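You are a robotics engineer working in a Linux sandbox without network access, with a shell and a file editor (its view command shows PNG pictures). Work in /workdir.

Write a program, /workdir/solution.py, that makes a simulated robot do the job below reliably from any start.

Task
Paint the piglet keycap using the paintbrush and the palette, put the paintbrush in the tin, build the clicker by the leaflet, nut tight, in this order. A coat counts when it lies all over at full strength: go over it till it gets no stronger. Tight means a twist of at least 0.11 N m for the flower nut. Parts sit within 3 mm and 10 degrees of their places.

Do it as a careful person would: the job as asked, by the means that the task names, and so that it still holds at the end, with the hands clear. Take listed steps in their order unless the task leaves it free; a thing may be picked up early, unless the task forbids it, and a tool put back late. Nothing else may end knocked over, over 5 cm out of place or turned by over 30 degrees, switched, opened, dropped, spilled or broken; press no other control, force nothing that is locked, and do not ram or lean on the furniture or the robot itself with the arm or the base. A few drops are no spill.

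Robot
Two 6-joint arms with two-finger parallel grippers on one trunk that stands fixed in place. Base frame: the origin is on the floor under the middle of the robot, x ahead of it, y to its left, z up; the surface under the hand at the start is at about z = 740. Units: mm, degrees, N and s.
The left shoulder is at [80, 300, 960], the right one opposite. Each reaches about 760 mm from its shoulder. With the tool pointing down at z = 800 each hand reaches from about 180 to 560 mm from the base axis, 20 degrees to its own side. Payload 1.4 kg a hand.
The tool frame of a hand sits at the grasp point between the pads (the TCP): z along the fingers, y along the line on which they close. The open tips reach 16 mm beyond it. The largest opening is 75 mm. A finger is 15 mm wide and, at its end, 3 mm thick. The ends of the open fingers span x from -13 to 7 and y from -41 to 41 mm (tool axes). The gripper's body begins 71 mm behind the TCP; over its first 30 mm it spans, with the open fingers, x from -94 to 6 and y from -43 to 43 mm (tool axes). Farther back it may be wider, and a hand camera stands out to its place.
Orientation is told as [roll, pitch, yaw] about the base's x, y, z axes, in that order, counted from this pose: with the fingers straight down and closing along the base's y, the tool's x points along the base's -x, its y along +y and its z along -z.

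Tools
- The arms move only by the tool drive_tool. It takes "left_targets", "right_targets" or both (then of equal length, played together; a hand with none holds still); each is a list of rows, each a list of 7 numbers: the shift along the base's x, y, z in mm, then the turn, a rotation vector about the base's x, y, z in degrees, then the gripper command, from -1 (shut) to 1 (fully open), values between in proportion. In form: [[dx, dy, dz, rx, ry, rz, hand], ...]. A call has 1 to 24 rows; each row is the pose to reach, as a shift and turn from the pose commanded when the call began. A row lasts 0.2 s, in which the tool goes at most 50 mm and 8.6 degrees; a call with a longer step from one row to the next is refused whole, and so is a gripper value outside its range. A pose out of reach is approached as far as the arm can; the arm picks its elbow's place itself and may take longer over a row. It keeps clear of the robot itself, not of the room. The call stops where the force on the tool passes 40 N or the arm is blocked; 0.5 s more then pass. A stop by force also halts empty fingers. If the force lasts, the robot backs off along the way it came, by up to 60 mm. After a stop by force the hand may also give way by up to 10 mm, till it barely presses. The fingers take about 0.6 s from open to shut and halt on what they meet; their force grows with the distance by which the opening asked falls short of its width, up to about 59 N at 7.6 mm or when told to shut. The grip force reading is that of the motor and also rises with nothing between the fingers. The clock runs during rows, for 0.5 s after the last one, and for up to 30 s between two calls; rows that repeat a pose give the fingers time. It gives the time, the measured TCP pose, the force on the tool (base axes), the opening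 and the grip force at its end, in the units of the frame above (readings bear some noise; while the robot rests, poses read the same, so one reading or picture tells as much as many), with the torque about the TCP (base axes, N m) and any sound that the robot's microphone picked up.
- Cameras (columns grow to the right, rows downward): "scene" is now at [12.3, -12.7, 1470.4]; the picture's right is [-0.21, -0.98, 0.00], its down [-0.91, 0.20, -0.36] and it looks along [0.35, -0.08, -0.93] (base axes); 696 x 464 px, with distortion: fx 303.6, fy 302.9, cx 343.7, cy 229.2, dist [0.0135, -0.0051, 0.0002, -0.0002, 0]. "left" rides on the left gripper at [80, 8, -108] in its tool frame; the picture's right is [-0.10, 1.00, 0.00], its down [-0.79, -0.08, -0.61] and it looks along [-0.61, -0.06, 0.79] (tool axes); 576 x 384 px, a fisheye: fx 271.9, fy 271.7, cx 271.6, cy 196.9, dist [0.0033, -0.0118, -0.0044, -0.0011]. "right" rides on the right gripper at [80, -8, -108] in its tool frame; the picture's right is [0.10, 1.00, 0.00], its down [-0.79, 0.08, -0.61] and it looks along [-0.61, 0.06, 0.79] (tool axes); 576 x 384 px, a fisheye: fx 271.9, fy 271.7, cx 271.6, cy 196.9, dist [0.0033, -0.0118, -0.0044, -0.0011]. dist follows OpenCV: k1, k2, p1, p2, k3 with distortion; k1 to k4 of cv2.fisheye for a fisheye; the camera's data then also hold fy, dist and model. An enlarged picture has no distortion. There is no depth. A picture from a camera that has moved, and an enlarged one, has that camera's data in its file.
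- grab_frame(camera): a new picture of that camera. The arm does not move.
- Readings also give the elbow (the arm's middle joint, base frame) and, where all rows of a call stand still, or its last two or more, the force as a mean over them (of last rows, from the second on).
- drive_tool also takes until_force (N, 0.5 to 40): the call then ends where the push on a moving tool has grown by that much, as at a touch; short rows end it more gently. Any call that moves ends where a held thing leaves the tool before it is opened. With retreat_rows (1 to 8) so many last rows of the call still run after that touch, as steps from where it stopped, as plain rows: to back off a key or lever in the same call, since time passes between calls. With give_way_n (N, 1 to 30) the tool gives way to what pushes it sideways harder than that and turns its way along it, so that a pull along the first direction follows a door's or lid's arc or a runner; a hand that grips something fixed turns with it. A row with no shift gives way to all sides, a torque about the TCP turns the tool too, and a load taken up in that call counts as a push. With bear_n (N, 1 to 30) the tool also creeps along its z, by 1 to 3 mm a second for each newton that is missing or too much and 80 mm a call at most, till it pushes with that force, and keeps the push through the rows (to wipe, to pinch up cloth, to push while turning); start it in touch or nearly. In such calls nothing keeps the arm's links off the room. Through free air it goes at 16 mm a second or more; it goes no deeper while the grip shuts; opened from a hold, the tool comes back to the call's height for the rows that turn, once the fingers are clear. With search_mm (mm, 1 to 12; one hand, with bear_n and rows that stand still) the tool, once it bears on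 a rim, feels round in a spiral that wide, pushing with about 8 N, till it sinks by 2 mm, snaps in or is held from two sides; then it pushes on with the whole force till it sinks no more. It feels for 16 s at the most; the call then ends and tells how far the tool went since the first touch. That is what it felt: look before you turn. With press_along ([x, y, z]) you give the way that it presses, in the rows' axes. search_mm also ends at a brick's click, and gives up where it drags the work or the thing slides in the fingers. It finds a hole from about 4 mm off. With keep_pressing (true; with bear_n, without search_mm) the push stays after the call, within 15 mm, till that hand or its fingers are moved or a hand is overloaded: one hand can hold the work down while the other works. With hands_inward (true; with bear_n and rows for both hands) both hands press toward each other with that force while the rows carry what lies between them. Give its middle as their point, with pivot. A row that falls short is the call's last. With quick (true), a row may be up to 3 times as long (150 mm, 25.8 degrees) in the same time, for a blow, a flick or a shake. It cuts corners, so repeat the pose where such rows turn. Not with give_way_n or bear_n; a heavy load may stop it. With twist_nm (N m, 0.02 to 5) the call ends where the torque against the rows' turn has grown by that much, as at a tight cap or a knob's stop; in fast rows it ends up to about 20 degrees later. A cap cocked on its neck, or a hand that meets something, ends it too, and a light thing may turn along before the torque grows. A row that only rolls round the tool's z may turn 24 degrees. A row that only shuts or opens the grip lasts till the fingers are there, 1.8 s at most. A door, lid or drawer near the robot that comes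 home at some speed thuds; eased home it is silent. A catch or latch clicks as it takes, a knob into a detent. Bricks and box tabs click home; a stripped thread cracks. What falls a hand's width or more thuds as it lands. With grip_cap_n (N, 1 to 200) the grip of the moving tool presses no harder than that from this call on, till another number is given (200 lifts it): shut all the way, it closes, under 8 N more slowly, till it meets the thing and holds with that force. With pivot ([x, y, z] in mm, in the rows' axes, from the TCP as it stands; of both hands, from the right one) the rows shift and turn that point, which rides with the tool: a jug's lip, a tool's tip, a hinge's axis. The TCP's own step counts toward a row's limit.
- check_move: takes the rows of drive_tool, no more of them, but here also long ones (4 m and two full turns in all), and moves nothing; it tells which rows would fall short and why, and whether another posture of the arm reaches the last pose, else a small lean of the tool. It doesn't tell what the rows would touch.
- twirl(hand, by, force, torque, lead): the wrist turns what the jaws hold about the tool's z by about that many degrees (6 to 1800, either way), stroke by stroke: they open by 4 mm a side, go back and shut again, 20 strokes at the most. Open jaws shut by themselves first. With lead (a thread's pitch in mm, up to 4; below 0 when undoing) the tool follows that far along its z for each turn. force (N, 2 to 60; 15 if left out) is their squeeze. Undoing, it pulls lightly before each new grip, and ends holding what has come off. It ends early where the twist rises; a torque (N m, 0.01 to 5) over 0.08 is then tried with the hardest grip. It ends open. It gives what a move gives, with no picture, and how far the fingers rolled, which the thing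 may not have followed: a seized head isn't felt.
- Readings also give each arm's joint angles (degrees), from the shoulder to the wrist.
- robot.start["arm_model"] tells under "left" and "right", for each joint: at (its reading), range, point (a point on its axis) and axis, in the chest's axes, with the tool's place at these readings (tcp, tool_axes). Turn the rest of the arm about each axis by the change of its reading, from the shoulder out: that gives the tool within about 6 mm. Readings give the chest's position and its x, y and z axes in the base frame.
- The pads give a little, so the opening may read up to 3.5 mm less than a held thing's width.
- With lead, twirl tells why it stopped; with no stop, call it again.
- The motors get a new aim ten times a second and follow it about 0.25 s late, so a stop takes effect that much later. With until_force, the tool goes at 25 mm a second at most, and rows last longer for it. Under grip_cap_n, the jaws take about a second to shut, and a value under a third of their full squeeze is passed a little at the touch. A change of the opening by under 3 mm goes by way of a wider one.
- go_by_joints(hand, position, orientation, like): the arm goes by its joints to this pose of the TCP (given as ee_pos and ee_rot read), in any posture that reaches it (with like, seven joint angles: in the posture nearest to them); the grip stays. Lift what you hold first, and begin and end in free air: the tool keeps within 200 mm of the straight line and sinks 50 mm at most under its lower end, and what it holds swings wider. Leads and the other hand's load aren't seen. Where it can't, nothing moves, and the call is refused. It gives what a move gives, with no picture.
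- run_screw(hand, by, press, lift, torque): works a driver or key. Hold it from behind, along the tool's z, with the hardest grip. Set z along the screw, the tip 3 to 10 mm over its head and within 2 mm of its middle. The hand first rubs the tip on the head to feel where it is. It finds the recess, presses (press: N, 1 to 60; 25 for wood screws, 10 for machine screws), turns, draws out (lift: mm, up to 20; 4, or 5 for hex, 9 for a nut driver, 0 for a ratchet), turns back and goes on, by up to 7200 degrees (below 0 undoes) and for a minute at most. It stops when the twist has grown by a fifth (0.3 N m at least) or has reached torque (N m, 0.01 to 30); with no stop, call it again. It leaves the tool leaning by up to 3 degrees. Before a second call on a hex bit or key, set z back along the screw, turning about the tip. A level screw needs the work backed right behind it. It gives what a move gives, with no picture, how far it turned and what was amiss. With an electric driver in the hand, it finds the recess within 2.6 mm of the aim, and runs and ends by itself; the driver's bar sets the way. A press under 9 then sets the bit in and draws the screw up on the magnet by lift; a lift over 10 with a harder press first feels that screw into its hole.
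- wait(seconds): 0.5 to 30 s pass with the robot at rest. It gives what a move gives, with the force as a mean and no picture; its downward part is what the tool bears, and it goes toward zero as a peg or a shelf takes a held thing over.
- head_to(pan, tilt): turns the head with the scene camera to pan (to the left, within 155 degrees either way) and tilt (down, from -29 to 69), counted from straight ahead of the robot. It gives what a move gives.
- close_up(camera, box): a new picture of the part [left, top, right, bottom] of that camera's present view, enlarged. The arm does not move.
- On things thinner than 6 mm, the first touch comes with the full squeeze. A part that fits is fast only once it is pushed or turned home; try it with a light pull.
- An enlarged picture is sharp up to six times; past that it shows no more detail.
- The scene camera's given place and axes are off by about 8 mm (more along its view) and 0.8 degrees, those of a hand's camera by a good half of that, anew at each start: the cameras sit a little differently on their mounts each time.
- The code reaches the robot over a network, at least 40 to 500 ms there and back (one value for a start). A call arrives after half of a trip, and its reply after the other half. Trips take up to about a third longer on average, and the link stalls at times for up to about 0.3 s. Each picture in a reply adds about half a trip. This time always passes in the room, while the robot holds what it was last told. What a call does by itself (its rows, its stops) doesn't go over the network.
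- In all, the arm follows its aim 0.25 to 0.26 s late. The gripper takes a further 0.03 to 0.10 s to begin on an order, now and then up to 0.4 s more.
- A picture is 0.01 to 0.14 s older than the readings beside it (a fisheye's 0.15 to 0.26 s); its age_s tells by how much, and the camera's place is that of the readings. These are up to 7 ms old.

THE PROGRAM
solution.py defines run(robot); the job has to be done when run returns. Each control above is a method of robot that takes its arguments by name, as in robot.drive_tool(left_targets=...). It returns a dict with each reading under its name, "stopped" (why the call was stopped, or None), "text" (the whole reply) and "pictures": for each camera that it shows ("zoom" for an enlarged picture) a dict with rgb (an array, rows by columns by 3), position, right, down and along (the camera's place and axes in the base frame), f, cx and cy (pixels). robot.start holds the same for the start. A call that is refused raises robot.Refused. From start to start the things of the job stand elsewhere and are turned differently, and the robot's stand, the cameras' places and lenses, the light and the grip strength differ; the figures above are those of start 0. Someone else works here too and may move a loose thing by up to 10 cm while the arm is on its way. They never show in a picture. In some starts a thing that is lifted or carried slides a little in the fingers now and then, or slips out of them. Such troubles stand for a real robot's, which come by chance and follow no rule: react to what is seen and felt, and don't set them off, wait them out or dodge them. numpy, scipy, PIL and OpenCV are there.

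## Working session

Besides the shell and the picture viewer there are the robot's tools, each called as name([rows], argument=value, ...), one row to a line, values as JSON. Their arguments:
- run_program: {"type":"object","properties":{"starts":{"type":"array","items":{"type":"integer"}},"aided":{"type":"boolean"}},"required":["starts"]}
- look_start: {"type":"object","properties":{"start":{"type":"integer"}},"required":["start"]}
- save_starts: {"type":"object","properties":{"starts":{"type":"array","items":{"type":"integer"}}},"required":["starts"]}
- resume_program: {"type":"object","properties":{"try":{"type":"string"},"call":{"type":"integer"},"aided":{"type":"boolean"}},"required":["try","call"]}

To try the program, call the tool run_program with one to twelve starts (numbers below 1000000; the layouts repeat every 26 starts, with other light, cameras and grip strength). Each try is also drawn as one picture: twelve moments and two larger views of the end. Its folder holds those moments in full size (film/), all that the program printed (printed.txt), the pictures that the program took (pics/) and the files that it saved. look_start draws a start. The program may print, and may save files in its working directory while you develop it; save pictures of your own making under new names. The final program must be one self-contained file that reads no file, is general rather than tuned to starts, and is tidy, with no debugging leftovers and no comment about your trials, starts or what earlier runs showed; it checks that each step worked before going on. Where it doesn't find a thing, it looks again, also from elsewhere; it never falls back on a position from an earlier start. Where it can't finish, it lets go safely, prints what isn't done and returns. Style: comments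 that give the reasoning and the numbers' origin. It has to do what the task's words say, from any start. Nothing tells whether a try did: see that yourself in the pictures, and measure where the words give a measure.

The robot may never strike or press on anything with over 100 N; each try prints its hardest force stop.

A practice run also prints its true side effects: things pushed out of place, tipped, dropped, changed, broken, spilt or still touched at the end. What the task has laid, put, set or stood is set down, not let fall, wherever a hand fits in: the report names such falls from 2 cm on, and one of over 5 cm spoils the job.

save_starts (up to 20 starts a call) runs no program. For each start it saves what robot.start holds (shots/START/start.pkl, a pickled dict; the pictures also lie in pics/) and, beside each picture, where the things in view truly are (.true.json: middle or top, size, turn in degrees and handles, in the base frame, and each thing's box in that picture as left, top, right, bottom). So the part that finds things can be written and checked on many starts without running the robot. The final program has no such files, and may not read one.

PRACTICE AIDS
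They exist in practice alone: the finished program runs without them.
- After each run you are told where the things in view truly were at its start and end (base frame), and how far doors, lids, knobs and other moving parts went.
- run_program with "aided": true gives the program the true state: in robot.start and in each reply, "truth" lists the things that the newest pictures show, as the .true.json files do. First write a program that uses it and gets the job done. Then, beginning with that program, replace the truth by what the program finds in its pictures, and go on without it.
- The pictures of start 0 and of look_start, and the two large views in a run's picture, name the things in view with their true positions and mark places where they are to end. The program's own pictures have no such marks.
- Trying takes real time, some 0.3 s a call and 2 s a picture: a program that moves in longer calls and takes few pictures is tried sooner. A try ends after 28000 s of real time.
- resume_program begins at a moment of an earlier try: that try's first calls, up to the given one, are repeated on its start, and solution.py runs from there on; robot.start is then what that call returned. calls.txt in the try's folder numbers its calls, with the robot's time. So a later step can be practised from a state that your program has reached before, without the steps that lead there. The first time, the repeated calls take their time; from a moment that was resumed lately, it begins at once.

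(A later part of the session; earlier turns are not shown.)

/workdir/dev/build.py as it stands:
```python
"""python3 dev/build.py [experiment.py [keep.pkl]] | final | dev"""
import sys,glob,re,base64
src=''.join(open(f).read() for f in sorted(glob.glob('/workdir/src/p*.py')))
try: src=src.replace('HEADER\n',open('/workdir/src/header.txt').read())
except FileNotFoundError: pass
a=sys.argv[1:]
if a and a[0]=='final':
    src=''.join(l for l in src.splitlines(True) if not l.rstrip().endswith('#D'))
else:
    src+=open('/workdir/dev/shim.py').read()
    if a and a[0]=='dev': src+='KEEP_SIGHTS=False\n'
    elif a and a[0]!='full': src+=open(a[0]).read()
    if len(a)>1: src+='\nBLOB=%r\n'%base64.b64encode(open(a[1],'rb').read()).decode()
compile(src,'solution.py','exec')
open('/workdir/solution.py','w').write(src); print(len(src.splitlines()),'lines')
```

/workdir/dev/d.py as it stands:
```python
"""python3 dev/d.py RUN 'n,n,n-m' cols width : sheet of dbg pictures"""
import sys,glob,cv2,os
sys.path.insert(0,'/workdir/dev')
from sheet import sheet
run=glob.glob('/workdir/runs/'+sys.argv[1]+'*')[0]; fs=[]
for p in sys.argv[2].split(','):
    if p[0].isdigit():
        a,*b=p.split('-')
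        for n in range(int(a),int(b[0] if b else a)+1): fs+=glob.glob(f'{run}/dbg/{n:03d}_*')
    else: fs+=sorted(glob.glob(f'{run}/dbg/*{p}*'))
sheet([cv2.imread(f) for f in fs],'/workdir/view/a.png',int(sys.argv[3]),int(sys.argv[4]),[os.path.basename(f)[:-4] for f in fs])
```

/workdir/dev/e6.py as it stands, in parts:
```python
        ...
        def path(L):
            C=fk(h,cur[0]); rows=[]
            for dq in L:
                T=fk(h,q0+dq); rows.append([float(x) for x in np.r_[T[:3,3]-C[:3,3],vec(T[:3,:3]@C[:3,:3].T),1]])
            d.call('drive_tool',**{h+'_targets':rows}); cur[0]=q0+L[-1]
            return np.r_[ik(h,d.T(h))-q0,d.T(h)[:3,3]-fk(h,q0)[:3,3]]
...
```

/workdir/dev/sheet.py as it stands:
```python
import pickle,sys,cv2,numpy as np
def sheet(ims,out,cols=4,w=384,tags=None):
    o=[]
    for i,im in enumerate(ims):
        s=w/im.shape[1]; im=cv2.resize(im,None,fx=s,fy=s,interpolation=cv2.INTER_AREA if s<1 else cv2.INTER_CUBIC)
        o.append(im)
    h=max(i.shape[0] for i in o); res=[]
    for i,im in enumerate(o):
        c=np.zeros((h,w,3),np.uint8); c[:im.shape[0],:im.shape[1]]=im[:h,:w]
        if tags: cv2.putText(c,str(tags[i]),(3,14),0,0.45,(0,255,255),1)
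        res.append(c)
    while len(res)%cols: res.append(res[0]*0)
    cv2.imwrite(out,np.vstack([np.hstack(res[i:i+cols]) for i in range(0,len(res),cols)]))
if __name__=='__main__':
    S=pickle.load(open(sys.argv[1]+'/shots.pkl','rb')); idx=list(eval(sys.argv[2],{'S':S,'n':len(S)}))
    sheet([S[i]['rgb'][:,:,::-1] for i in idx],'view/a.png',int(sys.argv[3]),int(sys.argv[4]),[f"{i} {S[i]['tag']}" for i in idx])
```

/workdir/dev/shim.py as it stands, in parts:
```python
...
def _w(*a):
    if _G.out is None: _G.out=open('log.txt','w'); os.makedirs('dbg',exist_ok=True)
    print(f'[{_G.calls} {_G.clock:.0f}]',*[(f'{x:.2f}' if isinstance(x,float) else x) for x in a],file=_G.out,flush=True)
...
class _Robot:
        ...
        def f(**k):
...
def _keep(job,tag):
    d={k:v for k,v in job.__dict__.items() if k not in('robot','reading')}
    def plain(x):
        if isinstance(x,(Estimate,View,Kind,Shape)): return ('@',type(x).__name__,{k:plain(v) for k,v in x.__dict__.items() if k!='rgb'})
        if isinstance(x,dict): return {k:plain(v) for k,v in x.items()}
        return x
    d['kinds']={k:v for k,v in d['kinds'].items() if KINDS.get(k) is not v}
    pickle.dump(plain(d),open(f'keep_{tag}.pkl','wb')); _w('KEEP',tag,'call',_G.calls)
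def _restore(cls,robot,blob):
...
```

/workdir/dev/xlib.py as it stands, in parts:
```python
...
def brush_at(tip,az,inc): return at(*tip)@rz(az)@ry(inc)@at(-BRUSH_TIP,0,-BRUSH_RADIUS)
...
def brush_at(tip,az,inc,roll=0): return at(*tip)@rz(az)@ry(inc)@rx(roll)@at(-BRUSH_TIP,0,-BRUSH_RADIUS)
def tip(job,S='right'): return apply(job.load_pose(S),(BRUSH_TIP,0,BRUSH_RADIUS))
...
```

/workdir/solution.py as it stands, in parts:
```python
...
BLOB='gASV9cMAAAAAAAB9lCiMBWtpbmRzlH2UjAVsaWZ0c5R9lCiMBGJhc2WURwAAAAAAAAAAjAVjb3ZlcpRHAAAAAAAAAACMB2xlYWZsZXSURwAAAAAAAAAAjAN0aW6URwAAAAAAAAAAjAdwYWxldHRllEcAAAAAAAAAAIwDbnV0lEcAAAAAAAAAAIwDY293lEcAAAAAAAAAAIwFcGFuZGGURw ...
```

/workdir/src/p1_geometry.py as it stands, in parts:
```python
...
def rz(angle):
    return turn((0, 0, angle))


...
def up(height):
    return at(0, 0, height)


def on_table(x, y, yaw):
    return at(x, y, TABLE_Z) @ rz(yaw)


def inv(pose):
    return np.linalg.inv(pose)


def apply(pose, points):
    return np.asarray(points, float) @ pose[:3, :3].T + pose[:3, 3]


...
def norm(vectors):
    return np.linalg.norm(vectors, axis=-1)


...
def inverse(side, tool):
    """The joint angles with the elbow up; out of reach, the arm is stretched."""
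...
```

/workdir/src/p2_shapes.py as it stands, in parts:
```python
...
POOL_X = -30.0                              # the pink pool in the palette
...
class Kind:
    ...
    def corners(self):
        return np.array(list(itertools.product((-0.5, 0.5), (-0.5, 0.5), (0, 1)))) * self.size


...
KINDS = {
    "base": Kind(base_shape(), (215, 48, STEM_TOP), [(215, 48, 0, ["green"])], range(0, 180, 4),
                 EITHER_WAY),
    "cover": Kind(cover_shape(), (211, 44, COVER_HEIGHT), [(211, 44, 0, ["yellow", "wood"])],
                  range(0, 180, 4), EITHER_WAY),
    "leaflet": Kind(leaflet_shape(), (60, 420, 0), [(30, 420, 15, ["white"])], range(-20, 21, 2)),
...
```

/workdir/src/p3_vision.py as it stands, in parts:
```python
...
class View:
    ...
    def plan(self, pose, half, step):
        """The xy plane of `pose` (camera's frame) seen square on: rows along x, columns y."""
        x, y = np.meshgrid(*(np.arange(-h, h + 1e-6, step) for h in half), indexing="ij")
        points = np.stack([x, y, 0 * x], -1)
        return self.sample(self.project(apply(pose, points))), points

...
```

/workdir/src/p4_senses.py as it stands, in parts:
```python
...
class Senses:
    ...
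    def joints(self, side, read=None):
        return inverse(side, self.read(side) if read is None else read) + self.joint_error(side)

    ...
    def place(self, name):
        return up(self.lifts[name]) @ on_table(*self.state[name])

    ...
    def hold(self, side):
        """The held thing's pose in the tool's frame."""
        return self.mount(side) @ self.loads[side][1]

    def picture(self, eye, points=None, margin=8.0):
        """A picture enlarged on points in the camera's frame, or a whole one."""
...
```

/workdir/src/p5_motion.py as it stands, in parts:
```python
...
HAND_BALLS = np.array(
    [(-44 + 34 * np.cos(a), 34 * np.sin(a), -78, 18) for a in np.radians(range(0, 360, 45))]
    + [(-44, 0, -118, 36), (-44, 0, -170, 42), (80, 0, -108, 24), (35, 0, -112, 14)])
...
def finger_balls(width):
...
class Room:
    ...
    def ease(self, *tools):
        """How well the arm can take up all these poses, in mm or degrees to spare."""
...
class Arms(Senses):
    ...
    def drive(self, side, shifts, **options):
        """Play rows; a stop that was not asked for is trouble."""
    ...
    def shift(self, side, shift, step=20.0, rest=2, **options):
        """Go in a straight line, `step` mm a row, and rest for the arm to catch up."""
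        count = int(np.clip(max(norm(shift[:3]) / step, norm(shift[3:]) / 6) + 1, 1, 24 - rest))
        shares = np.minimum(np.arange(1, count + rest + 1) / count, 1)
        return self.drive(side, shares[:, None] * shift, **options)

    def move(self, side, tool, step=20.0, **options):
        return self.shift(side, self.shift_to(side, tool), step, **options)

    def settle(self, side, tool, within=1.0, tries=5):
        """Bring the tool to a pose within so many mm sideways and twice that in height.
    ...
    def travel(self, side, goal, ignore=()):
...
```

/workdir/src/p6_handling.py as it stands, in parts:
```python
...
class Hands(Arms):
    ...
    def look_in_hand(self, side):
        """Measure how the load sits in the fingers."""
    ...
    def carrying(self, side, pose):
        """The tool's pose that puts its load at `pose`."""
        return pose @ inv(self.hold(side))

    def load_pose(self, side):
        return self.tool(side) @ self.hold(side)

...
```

View /workdir/view/a.png

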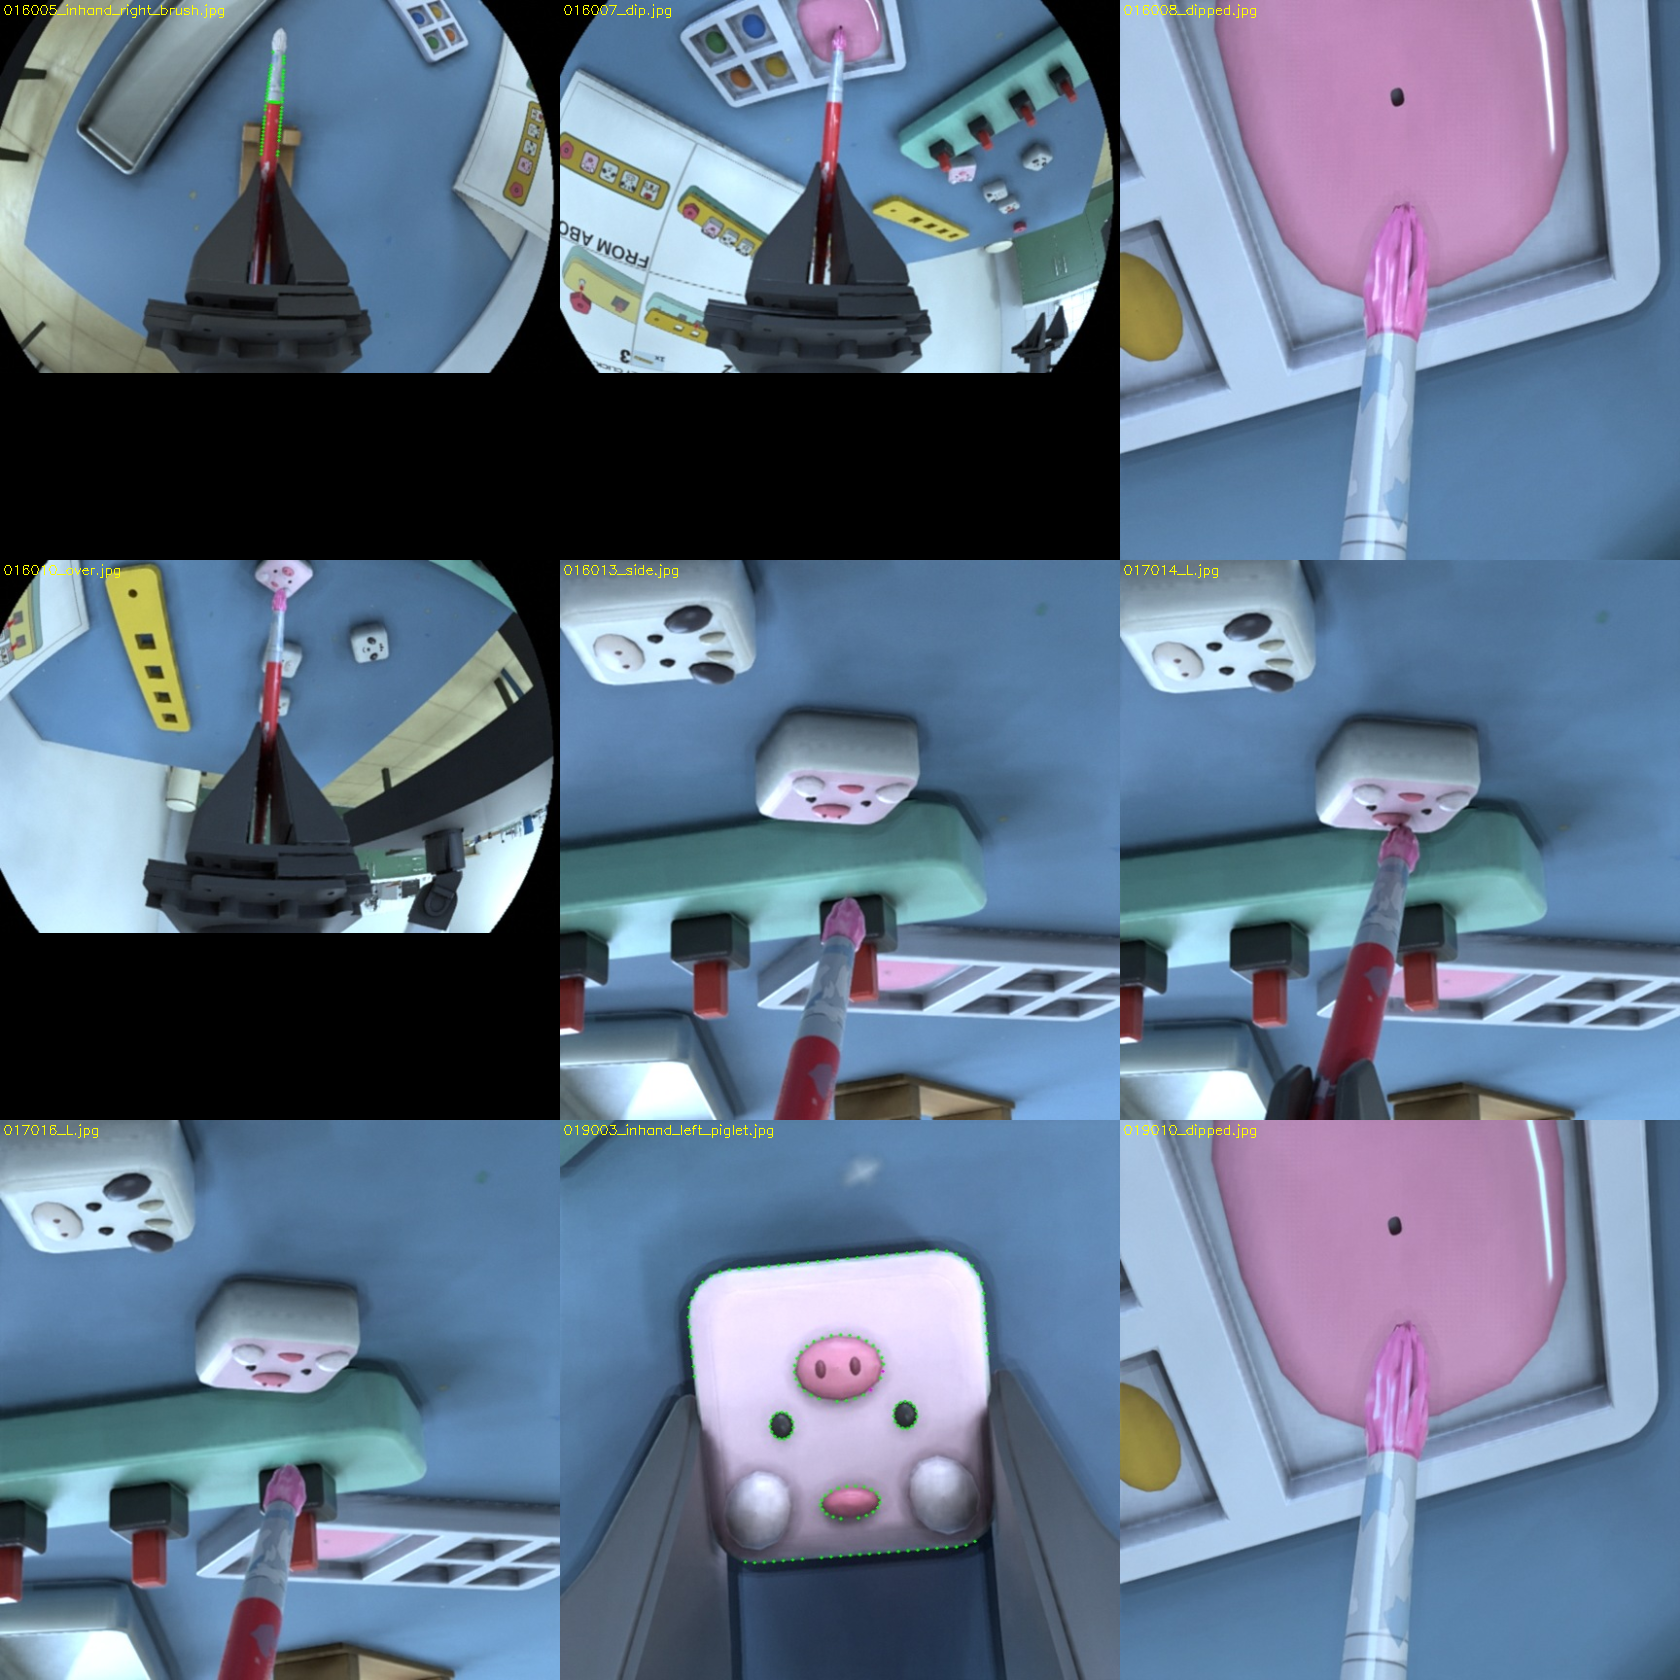

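View /workdir/view/b.png

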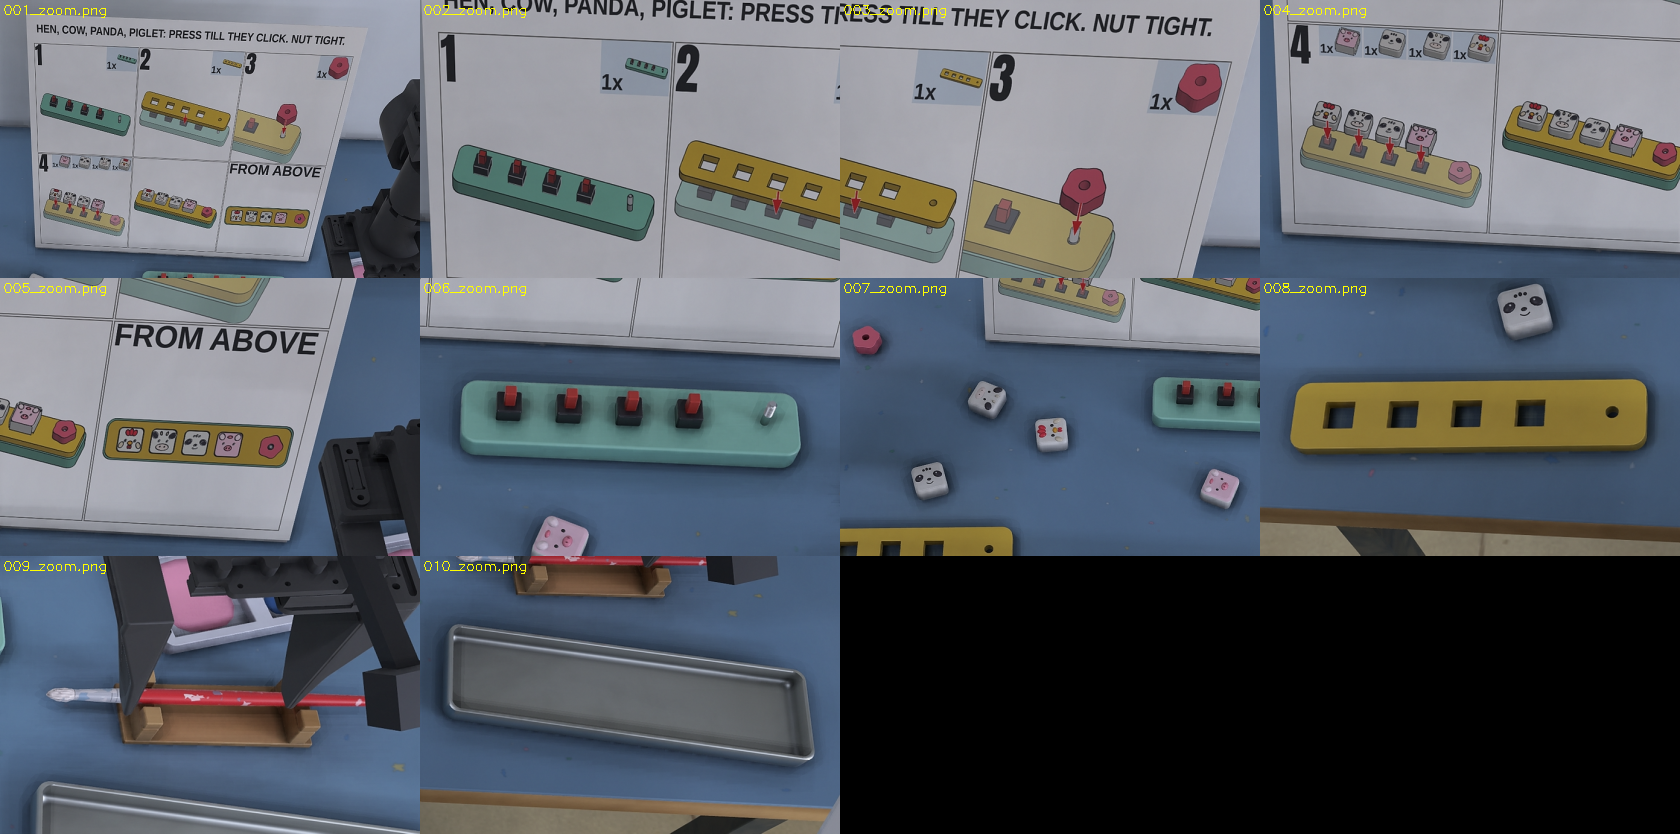

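```bash
cd /workdir && python3 - <<'E'
import sys,cv2,glob
sys.path.insert(0,'dev')
from sheet import sheet
fs=glob.glob('runs/016*/dbg/00[6]*')+glob.glob('runs/019*/dbg/009*')+glob.glob('runs/015*/dbg/*palette*')[-4:]+glob.glob('runs/019*/dbg/013*')+glob.glob('runs/019*/dbg/015*')+glob.glob('runs/022*/film/11*')
sheet([cv2.imread(f) for f in fs],'view/a.png',3,560,[f[5:8]+f.split('/')[-1] for f in fs])
E
```

```text
(no output)
```

View /workdir/view/a.png

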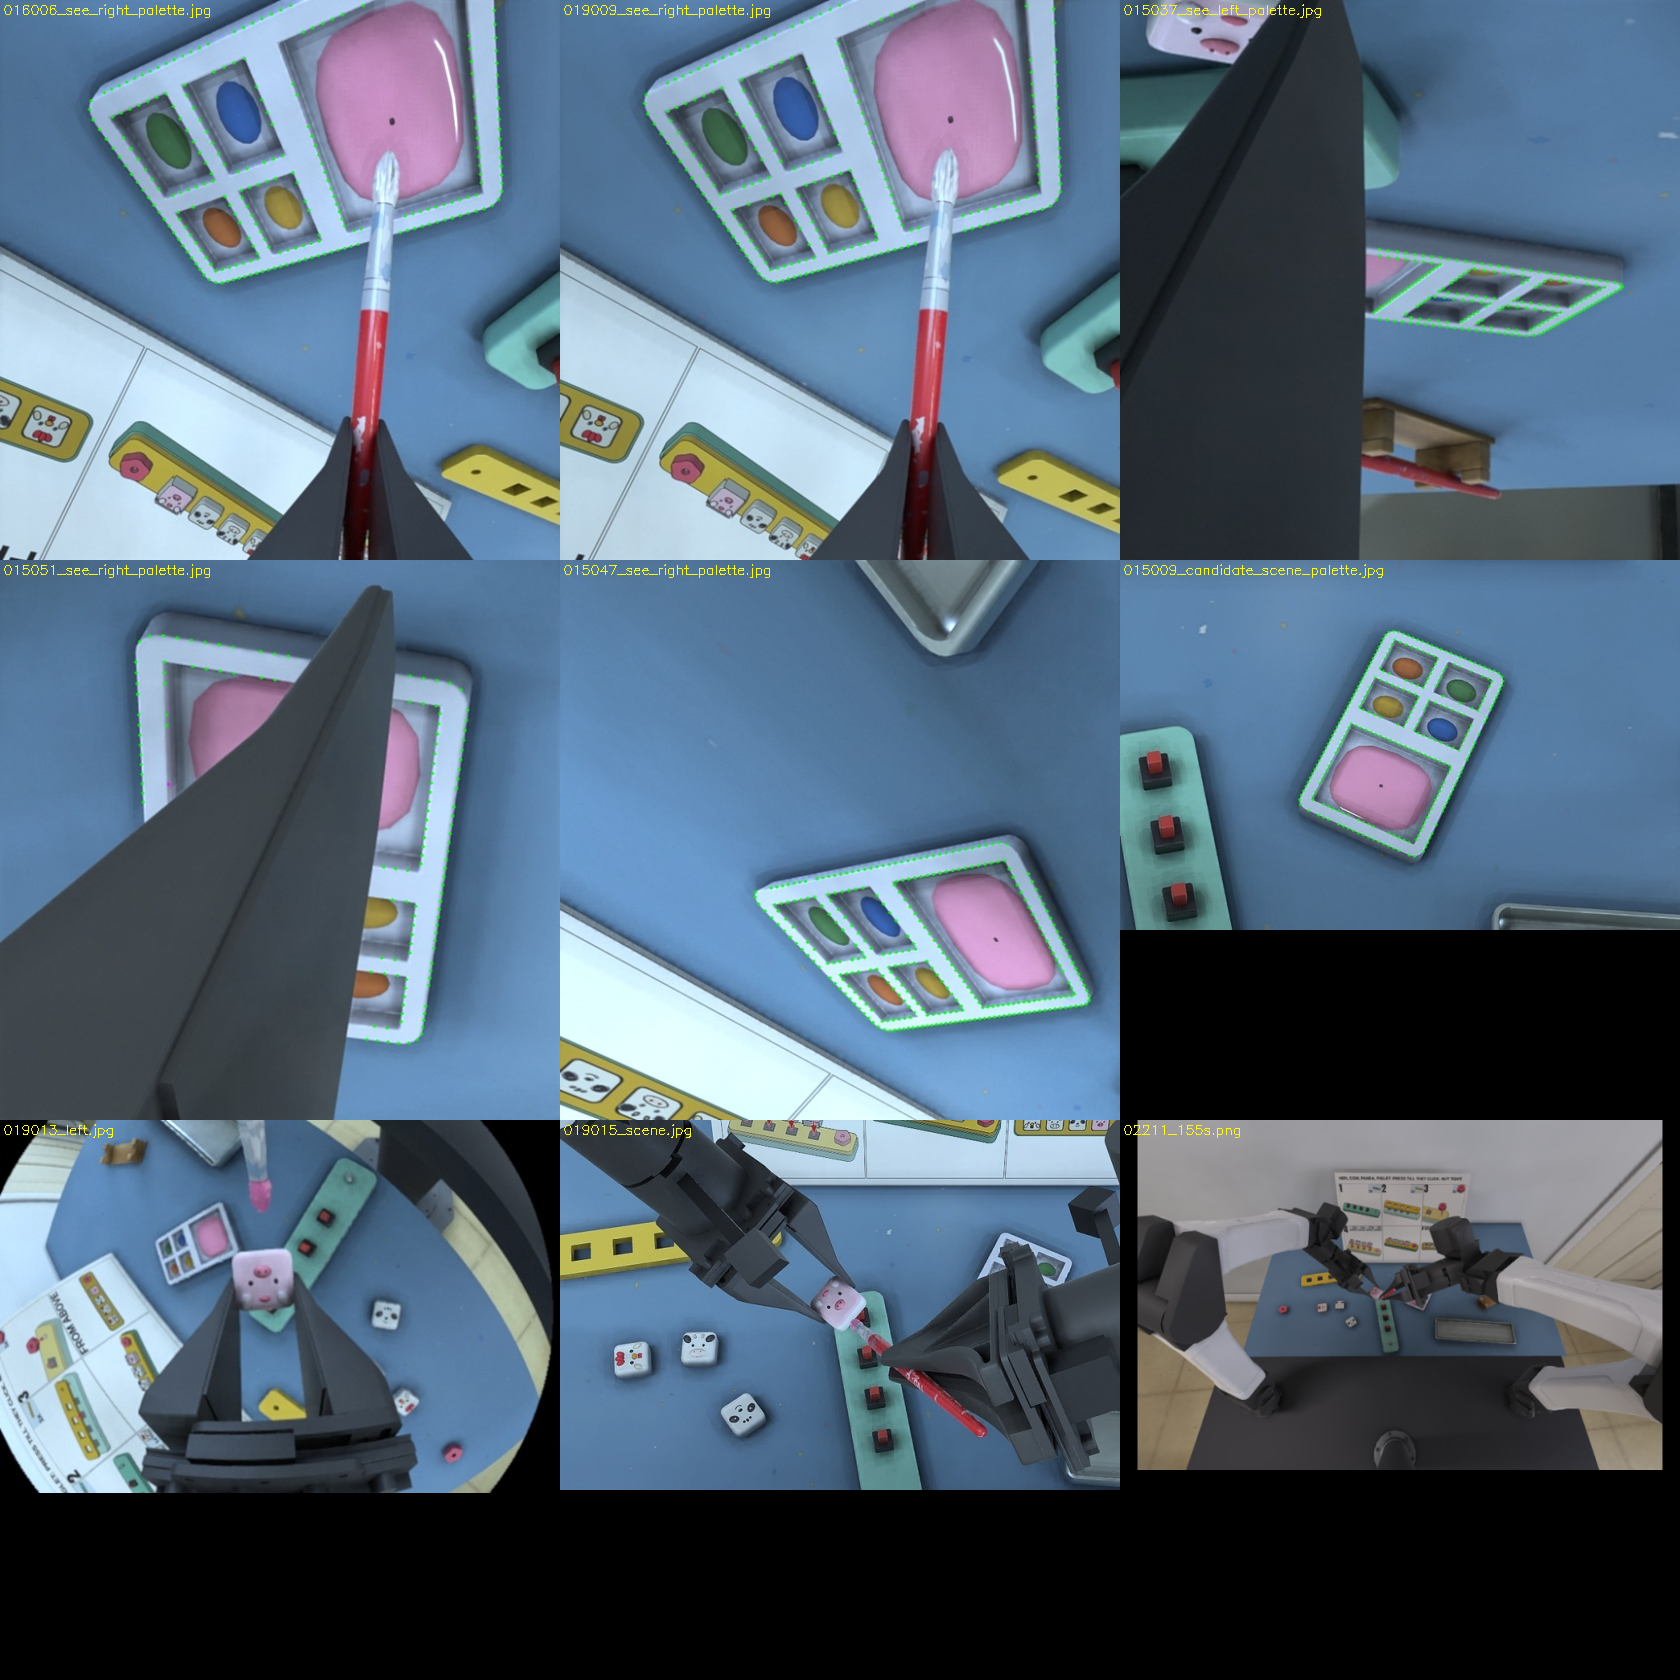

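```bash
cd /workdir && cat > dev/x7b.py <<'E'
def tint(job,tag):
    g=job.loads['left'][1]; v=job.picture('left',apply(g,KINDS['piglet'].corners()),6)
    im,P=v.plan(g@rz(job.spin)@up(13.5),(16,16),.1); L=np.log((im[...,0]+1)/(im[...,1]+1))
    job.log(tag,np.array([[np.median(L[(abs(P[...,0]-x)<2)&(abs(P[...,1]-y)<2)]) for y in(-10,-5,0,5,10)] for x in(-10,0,10)]).ravel(),view=v)
def experiment(robot):
    job=_restore(Hands,robot,BLOB); S='right'
    def E(): return job.load_pose('left')@rz(job.spin)
    def rel(): _w('TIP',apply(inv(E()),tip(job))-(0,0,13.5),'LF',job.reading['left_force'],job.reading['left_ee_pos'])
    o=[0,50,111]
    def to(x,y,z,step=4): return job.move(S,job.carrying(S,E()@brush_at((x,y,13.5+z),*o)),step)
    E0=E(); n=E0[:3,2]
    def path(pts,**k):
        job.drive(S,[np.r_[E0[:3,:3]@np.array(p,float),0,0,0] for p in pts],**k); rel()
    tint(job,'F')
    for depth in (2,-1,-4):
        to(-2,0,14,8); to(-2,0,depth); rel(); tint(job,'T')
        for rep in range(2):
            path([(0,14*np.sin(a),0) for a in np.arange(1,25)*np.pi/4])
        path([(11*np.sin(a),0,0) for a in np.arange(1,25)*np.pi/4])
        path([(11*np.sin(a)*min(1,i/4,(24-i)/4),11*np.cos(a)*min(1,i/4,(24-i)/4),0) for i,a in zip(range(1,25),np.arange(1,25)*np.pi/5)])
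        job.shift(S,np.r_[n*25-E0[:3,0]*15,0,0,0]); tint(job,'F')
E
cat dev/xlib.py dev/x7b.py > dev/x7.py && python3 dev/build.py dev/x7.py runs/019*/keep_easel.pkl
```

```text
1422 lines
```

resume_program(try="019_start25", call=93, aided=true)

```text
start 25: the program ran to its end; ended at 209 s after 28 calls; force stops 0; side effects: ck piglet is still touched; ck brush is still touched; picture: runs/023_start25/film.png
truly, at the start (base frame, mm): paintbrush middle [385.0, -336.0, 762.0], turned 28.0 degrees; piglet keycap middle [383.0, 106.0, 747.0], turned -23.0 degrees; palette middle [410.0, -93.0, 745.0], turned -26.0 degrees; tin top [267.0, -255.0, 744.0], turned -94.0 degrees; clicker base middle [306.0, 28.0, 759.0], turned -169.0 degrees; clicker cover middle [473.0, 226.0, 744.0], turned -80.0 degrees; flower nut middle [343.0, 368.0, 747.0], turned -42.0 degrees; hen keycap middle [350.0, 240.0, 747.0], turned 10.0 degrees; cow keycap middle [361.0, 183.0, 747.0], turned -88.0 degrees; panda keycap middle [299.0, 140.0, 747.0], turned 128.0 degrees; brush rest middle [387.0, -340.0, 752.0], turned -62.0 degrees; tin middle [267.0, -255.0, 749.0], turned -94.0 degrees; first switch stem middle [383.0, 42.0, 774.0], slid to -0.0 (shut 0.0, open 3.0); second switch stem middle [345.0, 35.0, 774.0], slid to -0.0 (shut 0.0, open 3.0); third switch stem middle [308.0, 28.0, 774.0], slid to -0.0 (shut 0.0, open 3.0); fourth switch stem middle [271.0, 21.0, 774.0], slid to -0.0 (shut 0.0, open 3.0)
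truly, at the end (base frame, mm): paintbrush middle [235.0, 11.0, 1005.0], turned -137.0 degrees; piglet keycap middle [318.0, 52.0, 915.0], turned -42.0 degrees; palette middle [410.0, -93.0, 745.0], turned -26.0 degrees; tin top [267.0, -255.0, 744.0], turned -94.0 degrees; clicker base middle [306.0, 28.0, 759.0], turned -169.0 degrees; clicker cover middle [473.0, 226.0, 744.0], turned -80.0 degrees; flower nut middle [343.0, 368.0, 747.0], turned -42.0 degrees; hen keycap middle [350.0, 240.0, 747.0], turned 10.0 degrees; cow keycap middle [361.0, 183.0, 747.0], turned -88.0 degrees; panda keycap middle [299.0, 140.0, 747.0], turned 128.0 degrees; third switch stem middle [308.0, 28.0, 774.0], slid to -0.0 (shut 0.0, open 3.0); fourth switch stem middle [271.0, 21.0, 774.0], slid to -0.0 (shut 0.0, open 3.0); leaflet middle [635.0, -25.0, 873.0], turned -90.0 degrees; tin middle [267.0, -255.0, 749.0], turned -94.0 degrees; brush rest middle [387.0, -340.0, 752.0], turned -62.0 degrees
truly, parts that move: first switch stem slides from 0 (shut) to 3 (open) mm: -0 at the start, -0 to -0 on the way, -0 at the end; second switch stem slides from 0 (shut) to 3 (open) mm: -0 at the start, -0 to -0 on the way, -0 at the end; third switch stem slides from 0 (shut) to 3 (open) mm: -0 at the start, -0 to -0 on the way, -0 at the end; fourth switch stem slides from 0 (shut) to 3 (open) mm: -0 at the start, -0 to -0 on the way, -0 at the end
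```

```bash
cd /workdir && grep -v "   >" runs/023_start25/log.txt | cut -c1-200; python3 dev/d.py 023 '1-7' 4 420
```

```text
[1 127] start
[1 127] F [0.07 0.07 0.07 0.06 0.06 0.07 0.07 0.09 0.07 0.06 0.01 0.09 0.42 0.08 0.01] #1
[3 131] TIP [ 1.09 -1.28  5.21] LF [0.2, 0.4, 0.1] [320.6, 58.8, 929.9]
[4 131] T [ 0.07  0.08 -0.18 -0.1   0.07  0.08  0.1   0.28  0.15  0.07  0.    0.09  0.43  0.08  0.01] #2
[5 136] TIP [ 1.02 -1.99  4.76] LF [-0.4, 0.3, 0.4] [320.7, 58.8, 929.7]
[6 142] TIP [-0.07 -1.61  5.45] LF [0.0, 0.1, 0.1] [321.0, 58.9, 929.2]
[7 147] TIP [-2.93 -0.93  4.07] LF [-0.3, -0.4, 0.6] [321.3, 59.4, 928.6]
[8 153] TIP [ 0.75 -1.68  5.85] LF [0.4, 0.2, -0.6] [321.4, 59.7, 928.2]
[10 154] F [ 0.05  0.06  0.05  0.05  0.05  0.05  0.06  0.08  0.06  0.05 -0.01  0.08  0.41  0.06 -0.  ] #3
[12 158] TIP [0.02 0.41 3.82] LF [0.3, 0.8, 0.3] [321.5, 59.6, 928.2]
[13 158] T [ 0.07  0.08  0.1  -0.11  0.07  0.07  0.09  0.12  0.3   0.07  0.    0.09  0.43  0.08  0.01] #4
[14 164] TIP [ 0.4  -1.04  4.44] LF [0.0, 0.5, 0.3] [322.3, 60.1, 927.3]
[15 169] TIP [-0.24 -0.87  4.62] LF [-0.4, -0.1, 0.4] [322.7, 60.0, 927.1]
[16 174] TIP [-3.06  1.67  3.94] LF [0.7, -0.3, -1.2] [323.0, 60.0, 926.7]
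[17 180] TIP [-0.91  2.58  3.89] LF [0.9, 1.2, 0.2] [323.5, 60.7, 926.8]
[19 181] F [ 0.06  0.06  0.06  0.05  0.05  0.06  0.06  0.08  0.06  0.05 -0.    0.08  0.41  0.07 -0.  ] #5
[21 185] TIP [ 2.69 -1.08  3.54] LF [-1.5, -0.8, -0.7] [323.3, 60.5, 926.8]
[22 185] T [ 0.08  0.08 -0.03 -0.22  0.08  0.08  0.1   0.28  0.47  0.08  0.01  0.09  0.43  0.09  0.02] #6
[23 191] TIP [ 4.81 -2.46  4.24] LF [-0.4, 0.2, -0.3] [323.3, 60.5, 926.6]
[24 196] TIP [ 4.51 -2.82  4.28] LF [1.3, 0.0, 0.5] [323.3, 60.5, 926.5]
[25 202] TIP [1.19 0.95 3.53] LF [0.6, -0.5, -0.4] [323.6, 60.5, 926.1]
[26 207] TIP [5.27 1.85 4.02] LF [-0.3, 0.4, -0.7] [322.9, 60.5, 926.3]
[28 209] F [0.07 0.07 0.07 0.07 0.06 0.07 0.07 0.09 0.07 0.06 0.01 0.09 0.42 0.08 0.01] #7
[28 209] END real 74.74
```

View /workdir/view/a.png

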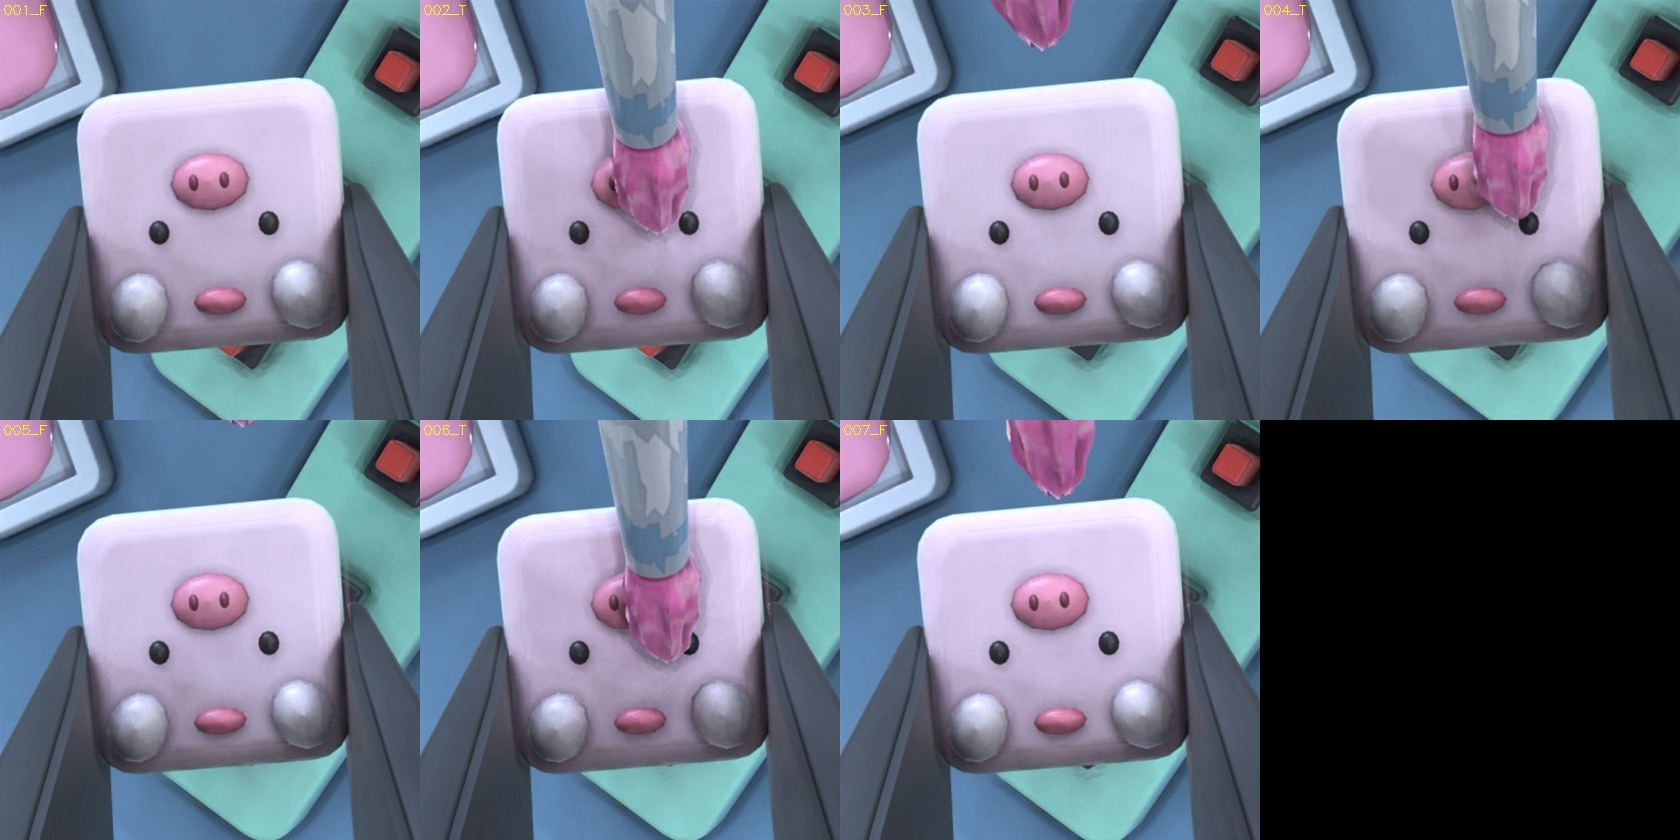

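```bash
cd /workdir && cat >> dev/xlib.py <<'E'
def tint(job,tag):
    g=job.loads['left'][1]; v=job.picture('left',apply(g,KINDS['piglet'].corners()),6)
    im,P=v.plan(g@rz(job.spin)@up(13.5),(16,16),.1); L=np.log((im[...,0]+1)/(im[...,1]+1))
    job.log(tag,np.array([[np.median(L[(abs(P[...,0]-x)<2)&(abs(P[...,1]-y)<2)]) for y in(-10,-5,0,5,10)] for x in(-10,0,10)]).ravel(),view=v)
def brush_poses(job,E0,incs,pts=((-9,0,16),),ignore=(),S='right'):
    room=job.room(S,None,ignore,None,table=True)
    p=apply(job.hold(S),[(x,0,4.4) for x in range(-100,50,15)]); room.hand=np.vstack([HAND_BALLS,finger_balls(8),np.c_[p,np.full(len(p),4)]])
    q0=job.joints(S); c=[]
    for inc in incs:
        for az in range(-180,180,15):
            for roll in range(0,360,15):
                T=[job.carrying(S,E0@brush_at(x,az,inc,roll)) for x in pts]; e=room.ease(*T)
                if e>0: c.append((inc,round(e),az,roll,round(norm(inverse(S,T[0])-q0))))
        if c: break
    c.sort(key=lambda a:a[4]/10-min(a[1],15)); _w(c[:8]); return c[0][2],c[0][0],c[0][3]
E
cat > dev/x8b.py <<'E'
def experiment(robot):
    job=_restore(Hands,robot,BLOB); S='right'
    def E(): return job.load_pose('left')@rz(job.spin)
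    def rel(): _w('TIP',apply(inv(E()),tip(job))-(0,0,13.5),'LF',job.reading['left_force'],job.reading['left_ee_pos'])
    def to(x,y,z,step=4): return job.move(S,job.carrying(S,E()@brush_at((x,y,13.5+z),*o)),step)
    def path(pts,**k):
        job.drive(S,[np.r_[E0[:3,:3]@np.array(p,float),0,0,0] for p in pts],**k); rel()
    job.shift(S,np.r_[-40,-80,0,0,0,0])
    P=on_table(395,105,75)@rz(-job.spin)
    job.travel('left',job.carrying('left',up(15)@P)); job.settle('left',job.carrying('left',up(15)@P),2); job.move('left',job.carrying('left',up(-4)@P),4)
    E0=E(); n=E0[:3,2]; tint(job,'F')
    o=brush_poses(job,E0,(80,75,70,65,60,55,50),((-9,0,16),(0,0,16)))
    pool=apply(job.place('palette'),(POOL_X,0,0)); B=job.load_pose(S)
    room=job.room(S,None,('palette',)); az=max((room.ease(*[job.carrying(S,brush_at(pool+(0,0,h),az,55)) for h in(5,40)]),az) for az in range(0,360,10))[1]
    job.travel(S,job.carrying(S,brush_at(pool+(0,0,35),az,55))); job.settle(S,job.carrying(S,brush_at(pool+(0,0,20),az,55)),1.5)
    job.move(S,job.carrying(S,brush_at(pool+(0,0,4),az,55)),4); _w('tip',tip(job))
    job.drive(S,[np.r_[13*np.sin(a),13*np.cos(a),0,0,0,0]*min(1,i/3,(24-i)/3) for i,a in zip(range(1,25),np.arange(1,25)*np.pi/5)])
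    job.shift(S,np.r_[0,0,45,0,0,0]); job.log('dipped',view=job.picture(S,apply(job.loads[S][1],[(70,0,4),(100,0,4)])))
    job.travel(S,job.carrying(S,E0@brush_at((-30,0,45),*o))); _keep(job,'table')
    for f in (0,3,7):
        to(-4,0,14,8); to(-4,0,1); rel(); tint(job,'T')
        k=dict(bear_n=f,press_along=[0,0,-1]) if f else {}
        path([(0,(13+f)*np.sin(a),0) for a in np.arange(1,25)*np.pi/4],**k)
        path([((9+f)*np.sin(a),0,0) for a in np.arange(1,25)*np.pi/4],**k)
        tint(job,'T')
        job.move(S,job.carrying(S,E0@brush_at((-25,0,35),*o))); tint(job,'F'); job.look_in_hand(S)
E
cat dev/xlib.py dev/x8b.py > dev/x8.py && python3 dev/build.py dev/x8.py runs/019*/keep_easel.pkl
```

```text
1442 lines
```

resume_program(try="019_start25", call=93, aided=true)

```text
start 25: the program ran to its end; ended at 213 s after 41 calls; force stops 0; side effects: ck piglet is still touched; ck brush is still touched; ck piglet does not stay where it was left; picture: runs/024_start25/film.png
truly, at the start (base frame, mm): paintbrush middle [385.0, -336.0, 762.0], turned 28.0 degrees; piglet keycap middle [383.0, 106.0, 747.0], turned -23.0 degrees; palette middle [410.0, -93.0, 745.0], turned -26.0 degrees; tin top [267.0, -255.0, 744.0], turned -94.0 degrees; clicker base middle [306.0, 28.0, 759.0], turned -169.0 degrees; clicker cover middle [473.0, 226.0, 744.0], turned -80.0 degrees; flower nut middle [343.0, 368.0, 747.0], turned -42.0 degrees; hen keycap middle [350.0, 240.0, 747.0], turned 10.0 degrees; cow keycap middle [361.0, 183.0, 747.0], turned -88.0 degrees; panda keycap middle [299.0, 140.0, 747.0], turned 128.0 degrees; brush rest middle [387.0, -340.0, 752.0], turned -62.0 degrees; tin middle [267.0, -255.0, 749.0], turned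 -94.0 degrees; first switch stem middle [383.0, 42.0, 774.0], slid to -0.0 (shut 0.0, open 3.0); second switch stem middle [345.0, 35.0, 774.0], slid to -0.0 (shut 0.0, open 3.0); third switch stem middle [308.0, 28.0, 774.0], slid to -0.0 (shut 0.0, open 3.0); fourth switch stem middle [271.0, 21.0, 774.0], slid to -0.0 (shut 0.0, open 3.0)
truly, at the end (base frame, mm): paintbrush middle [394.0, 65.0, 842.0], turned -146.0 degrees; piglet keycap middle [389.0, 85.0, 759.0], turned -16.0 degrees; palette middle [411.0, -92.0, 745.0], turned -27.0 degrees; tin top [267.0, -255.0, 744.0], turned -94.0 degrees; clicker base middle [306.0, 27.0, 759.0], turned -170.0 degrees; clicker cover middle [473.0, 226.0, 744.0], turned -80.0 degrees; flower nut middle [343.0, 368.0, 747.0], turned -42.0 degrees; hen keycap middle [350.0, 240.0, 747.0], turned 10.0 degrees; cow keycap middle [361.0, 183.0, 747.0], turned -88.0 degrees; panda keycap middle [299.0, 140.0, 747.0], turned 128.0 degrees; first switch stem middle [383.0, 41.0, 774.0], slid to -0.0 (shut 0.0, open 3.0); second switch stem middle [345.0, 34.0, 774.0], slid to -0.0 (shut 0.0, open 3.0); third switch stem middle [308.0, 27.0, 774.0], slid to -0.0 (shut 0.0, open 3.0); fourth switch stem middle [271.0, 21.0, 774.0], slid to -0.0 (shut 0.0, open 3.0); leaflet middle [635.0, -25.0, 873.0], turned -90.0 degrees; tin middle [267.0, -255.0, 749.0], turned -94.0 degrees
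truly, parts that move: first switch stem slides from 0 (shut) to 3 (open) mm: -0 at the start, -0 to -0 on the way, -0 at the end; second switch stem slides from 0 (shut) to 3 (open) mm: -0 at the start, -0 to -0 on the way, -0 at the end; third switch stem slides from 0 (shut) to 3 (open) mm: -0 at the start, -0 to -0 on the way, -0 at the end; fourth switch stem slides from 0 (shut) to 3 (open) mm: -0 at the start, -0 to -0 on the way, -0 at the end
```

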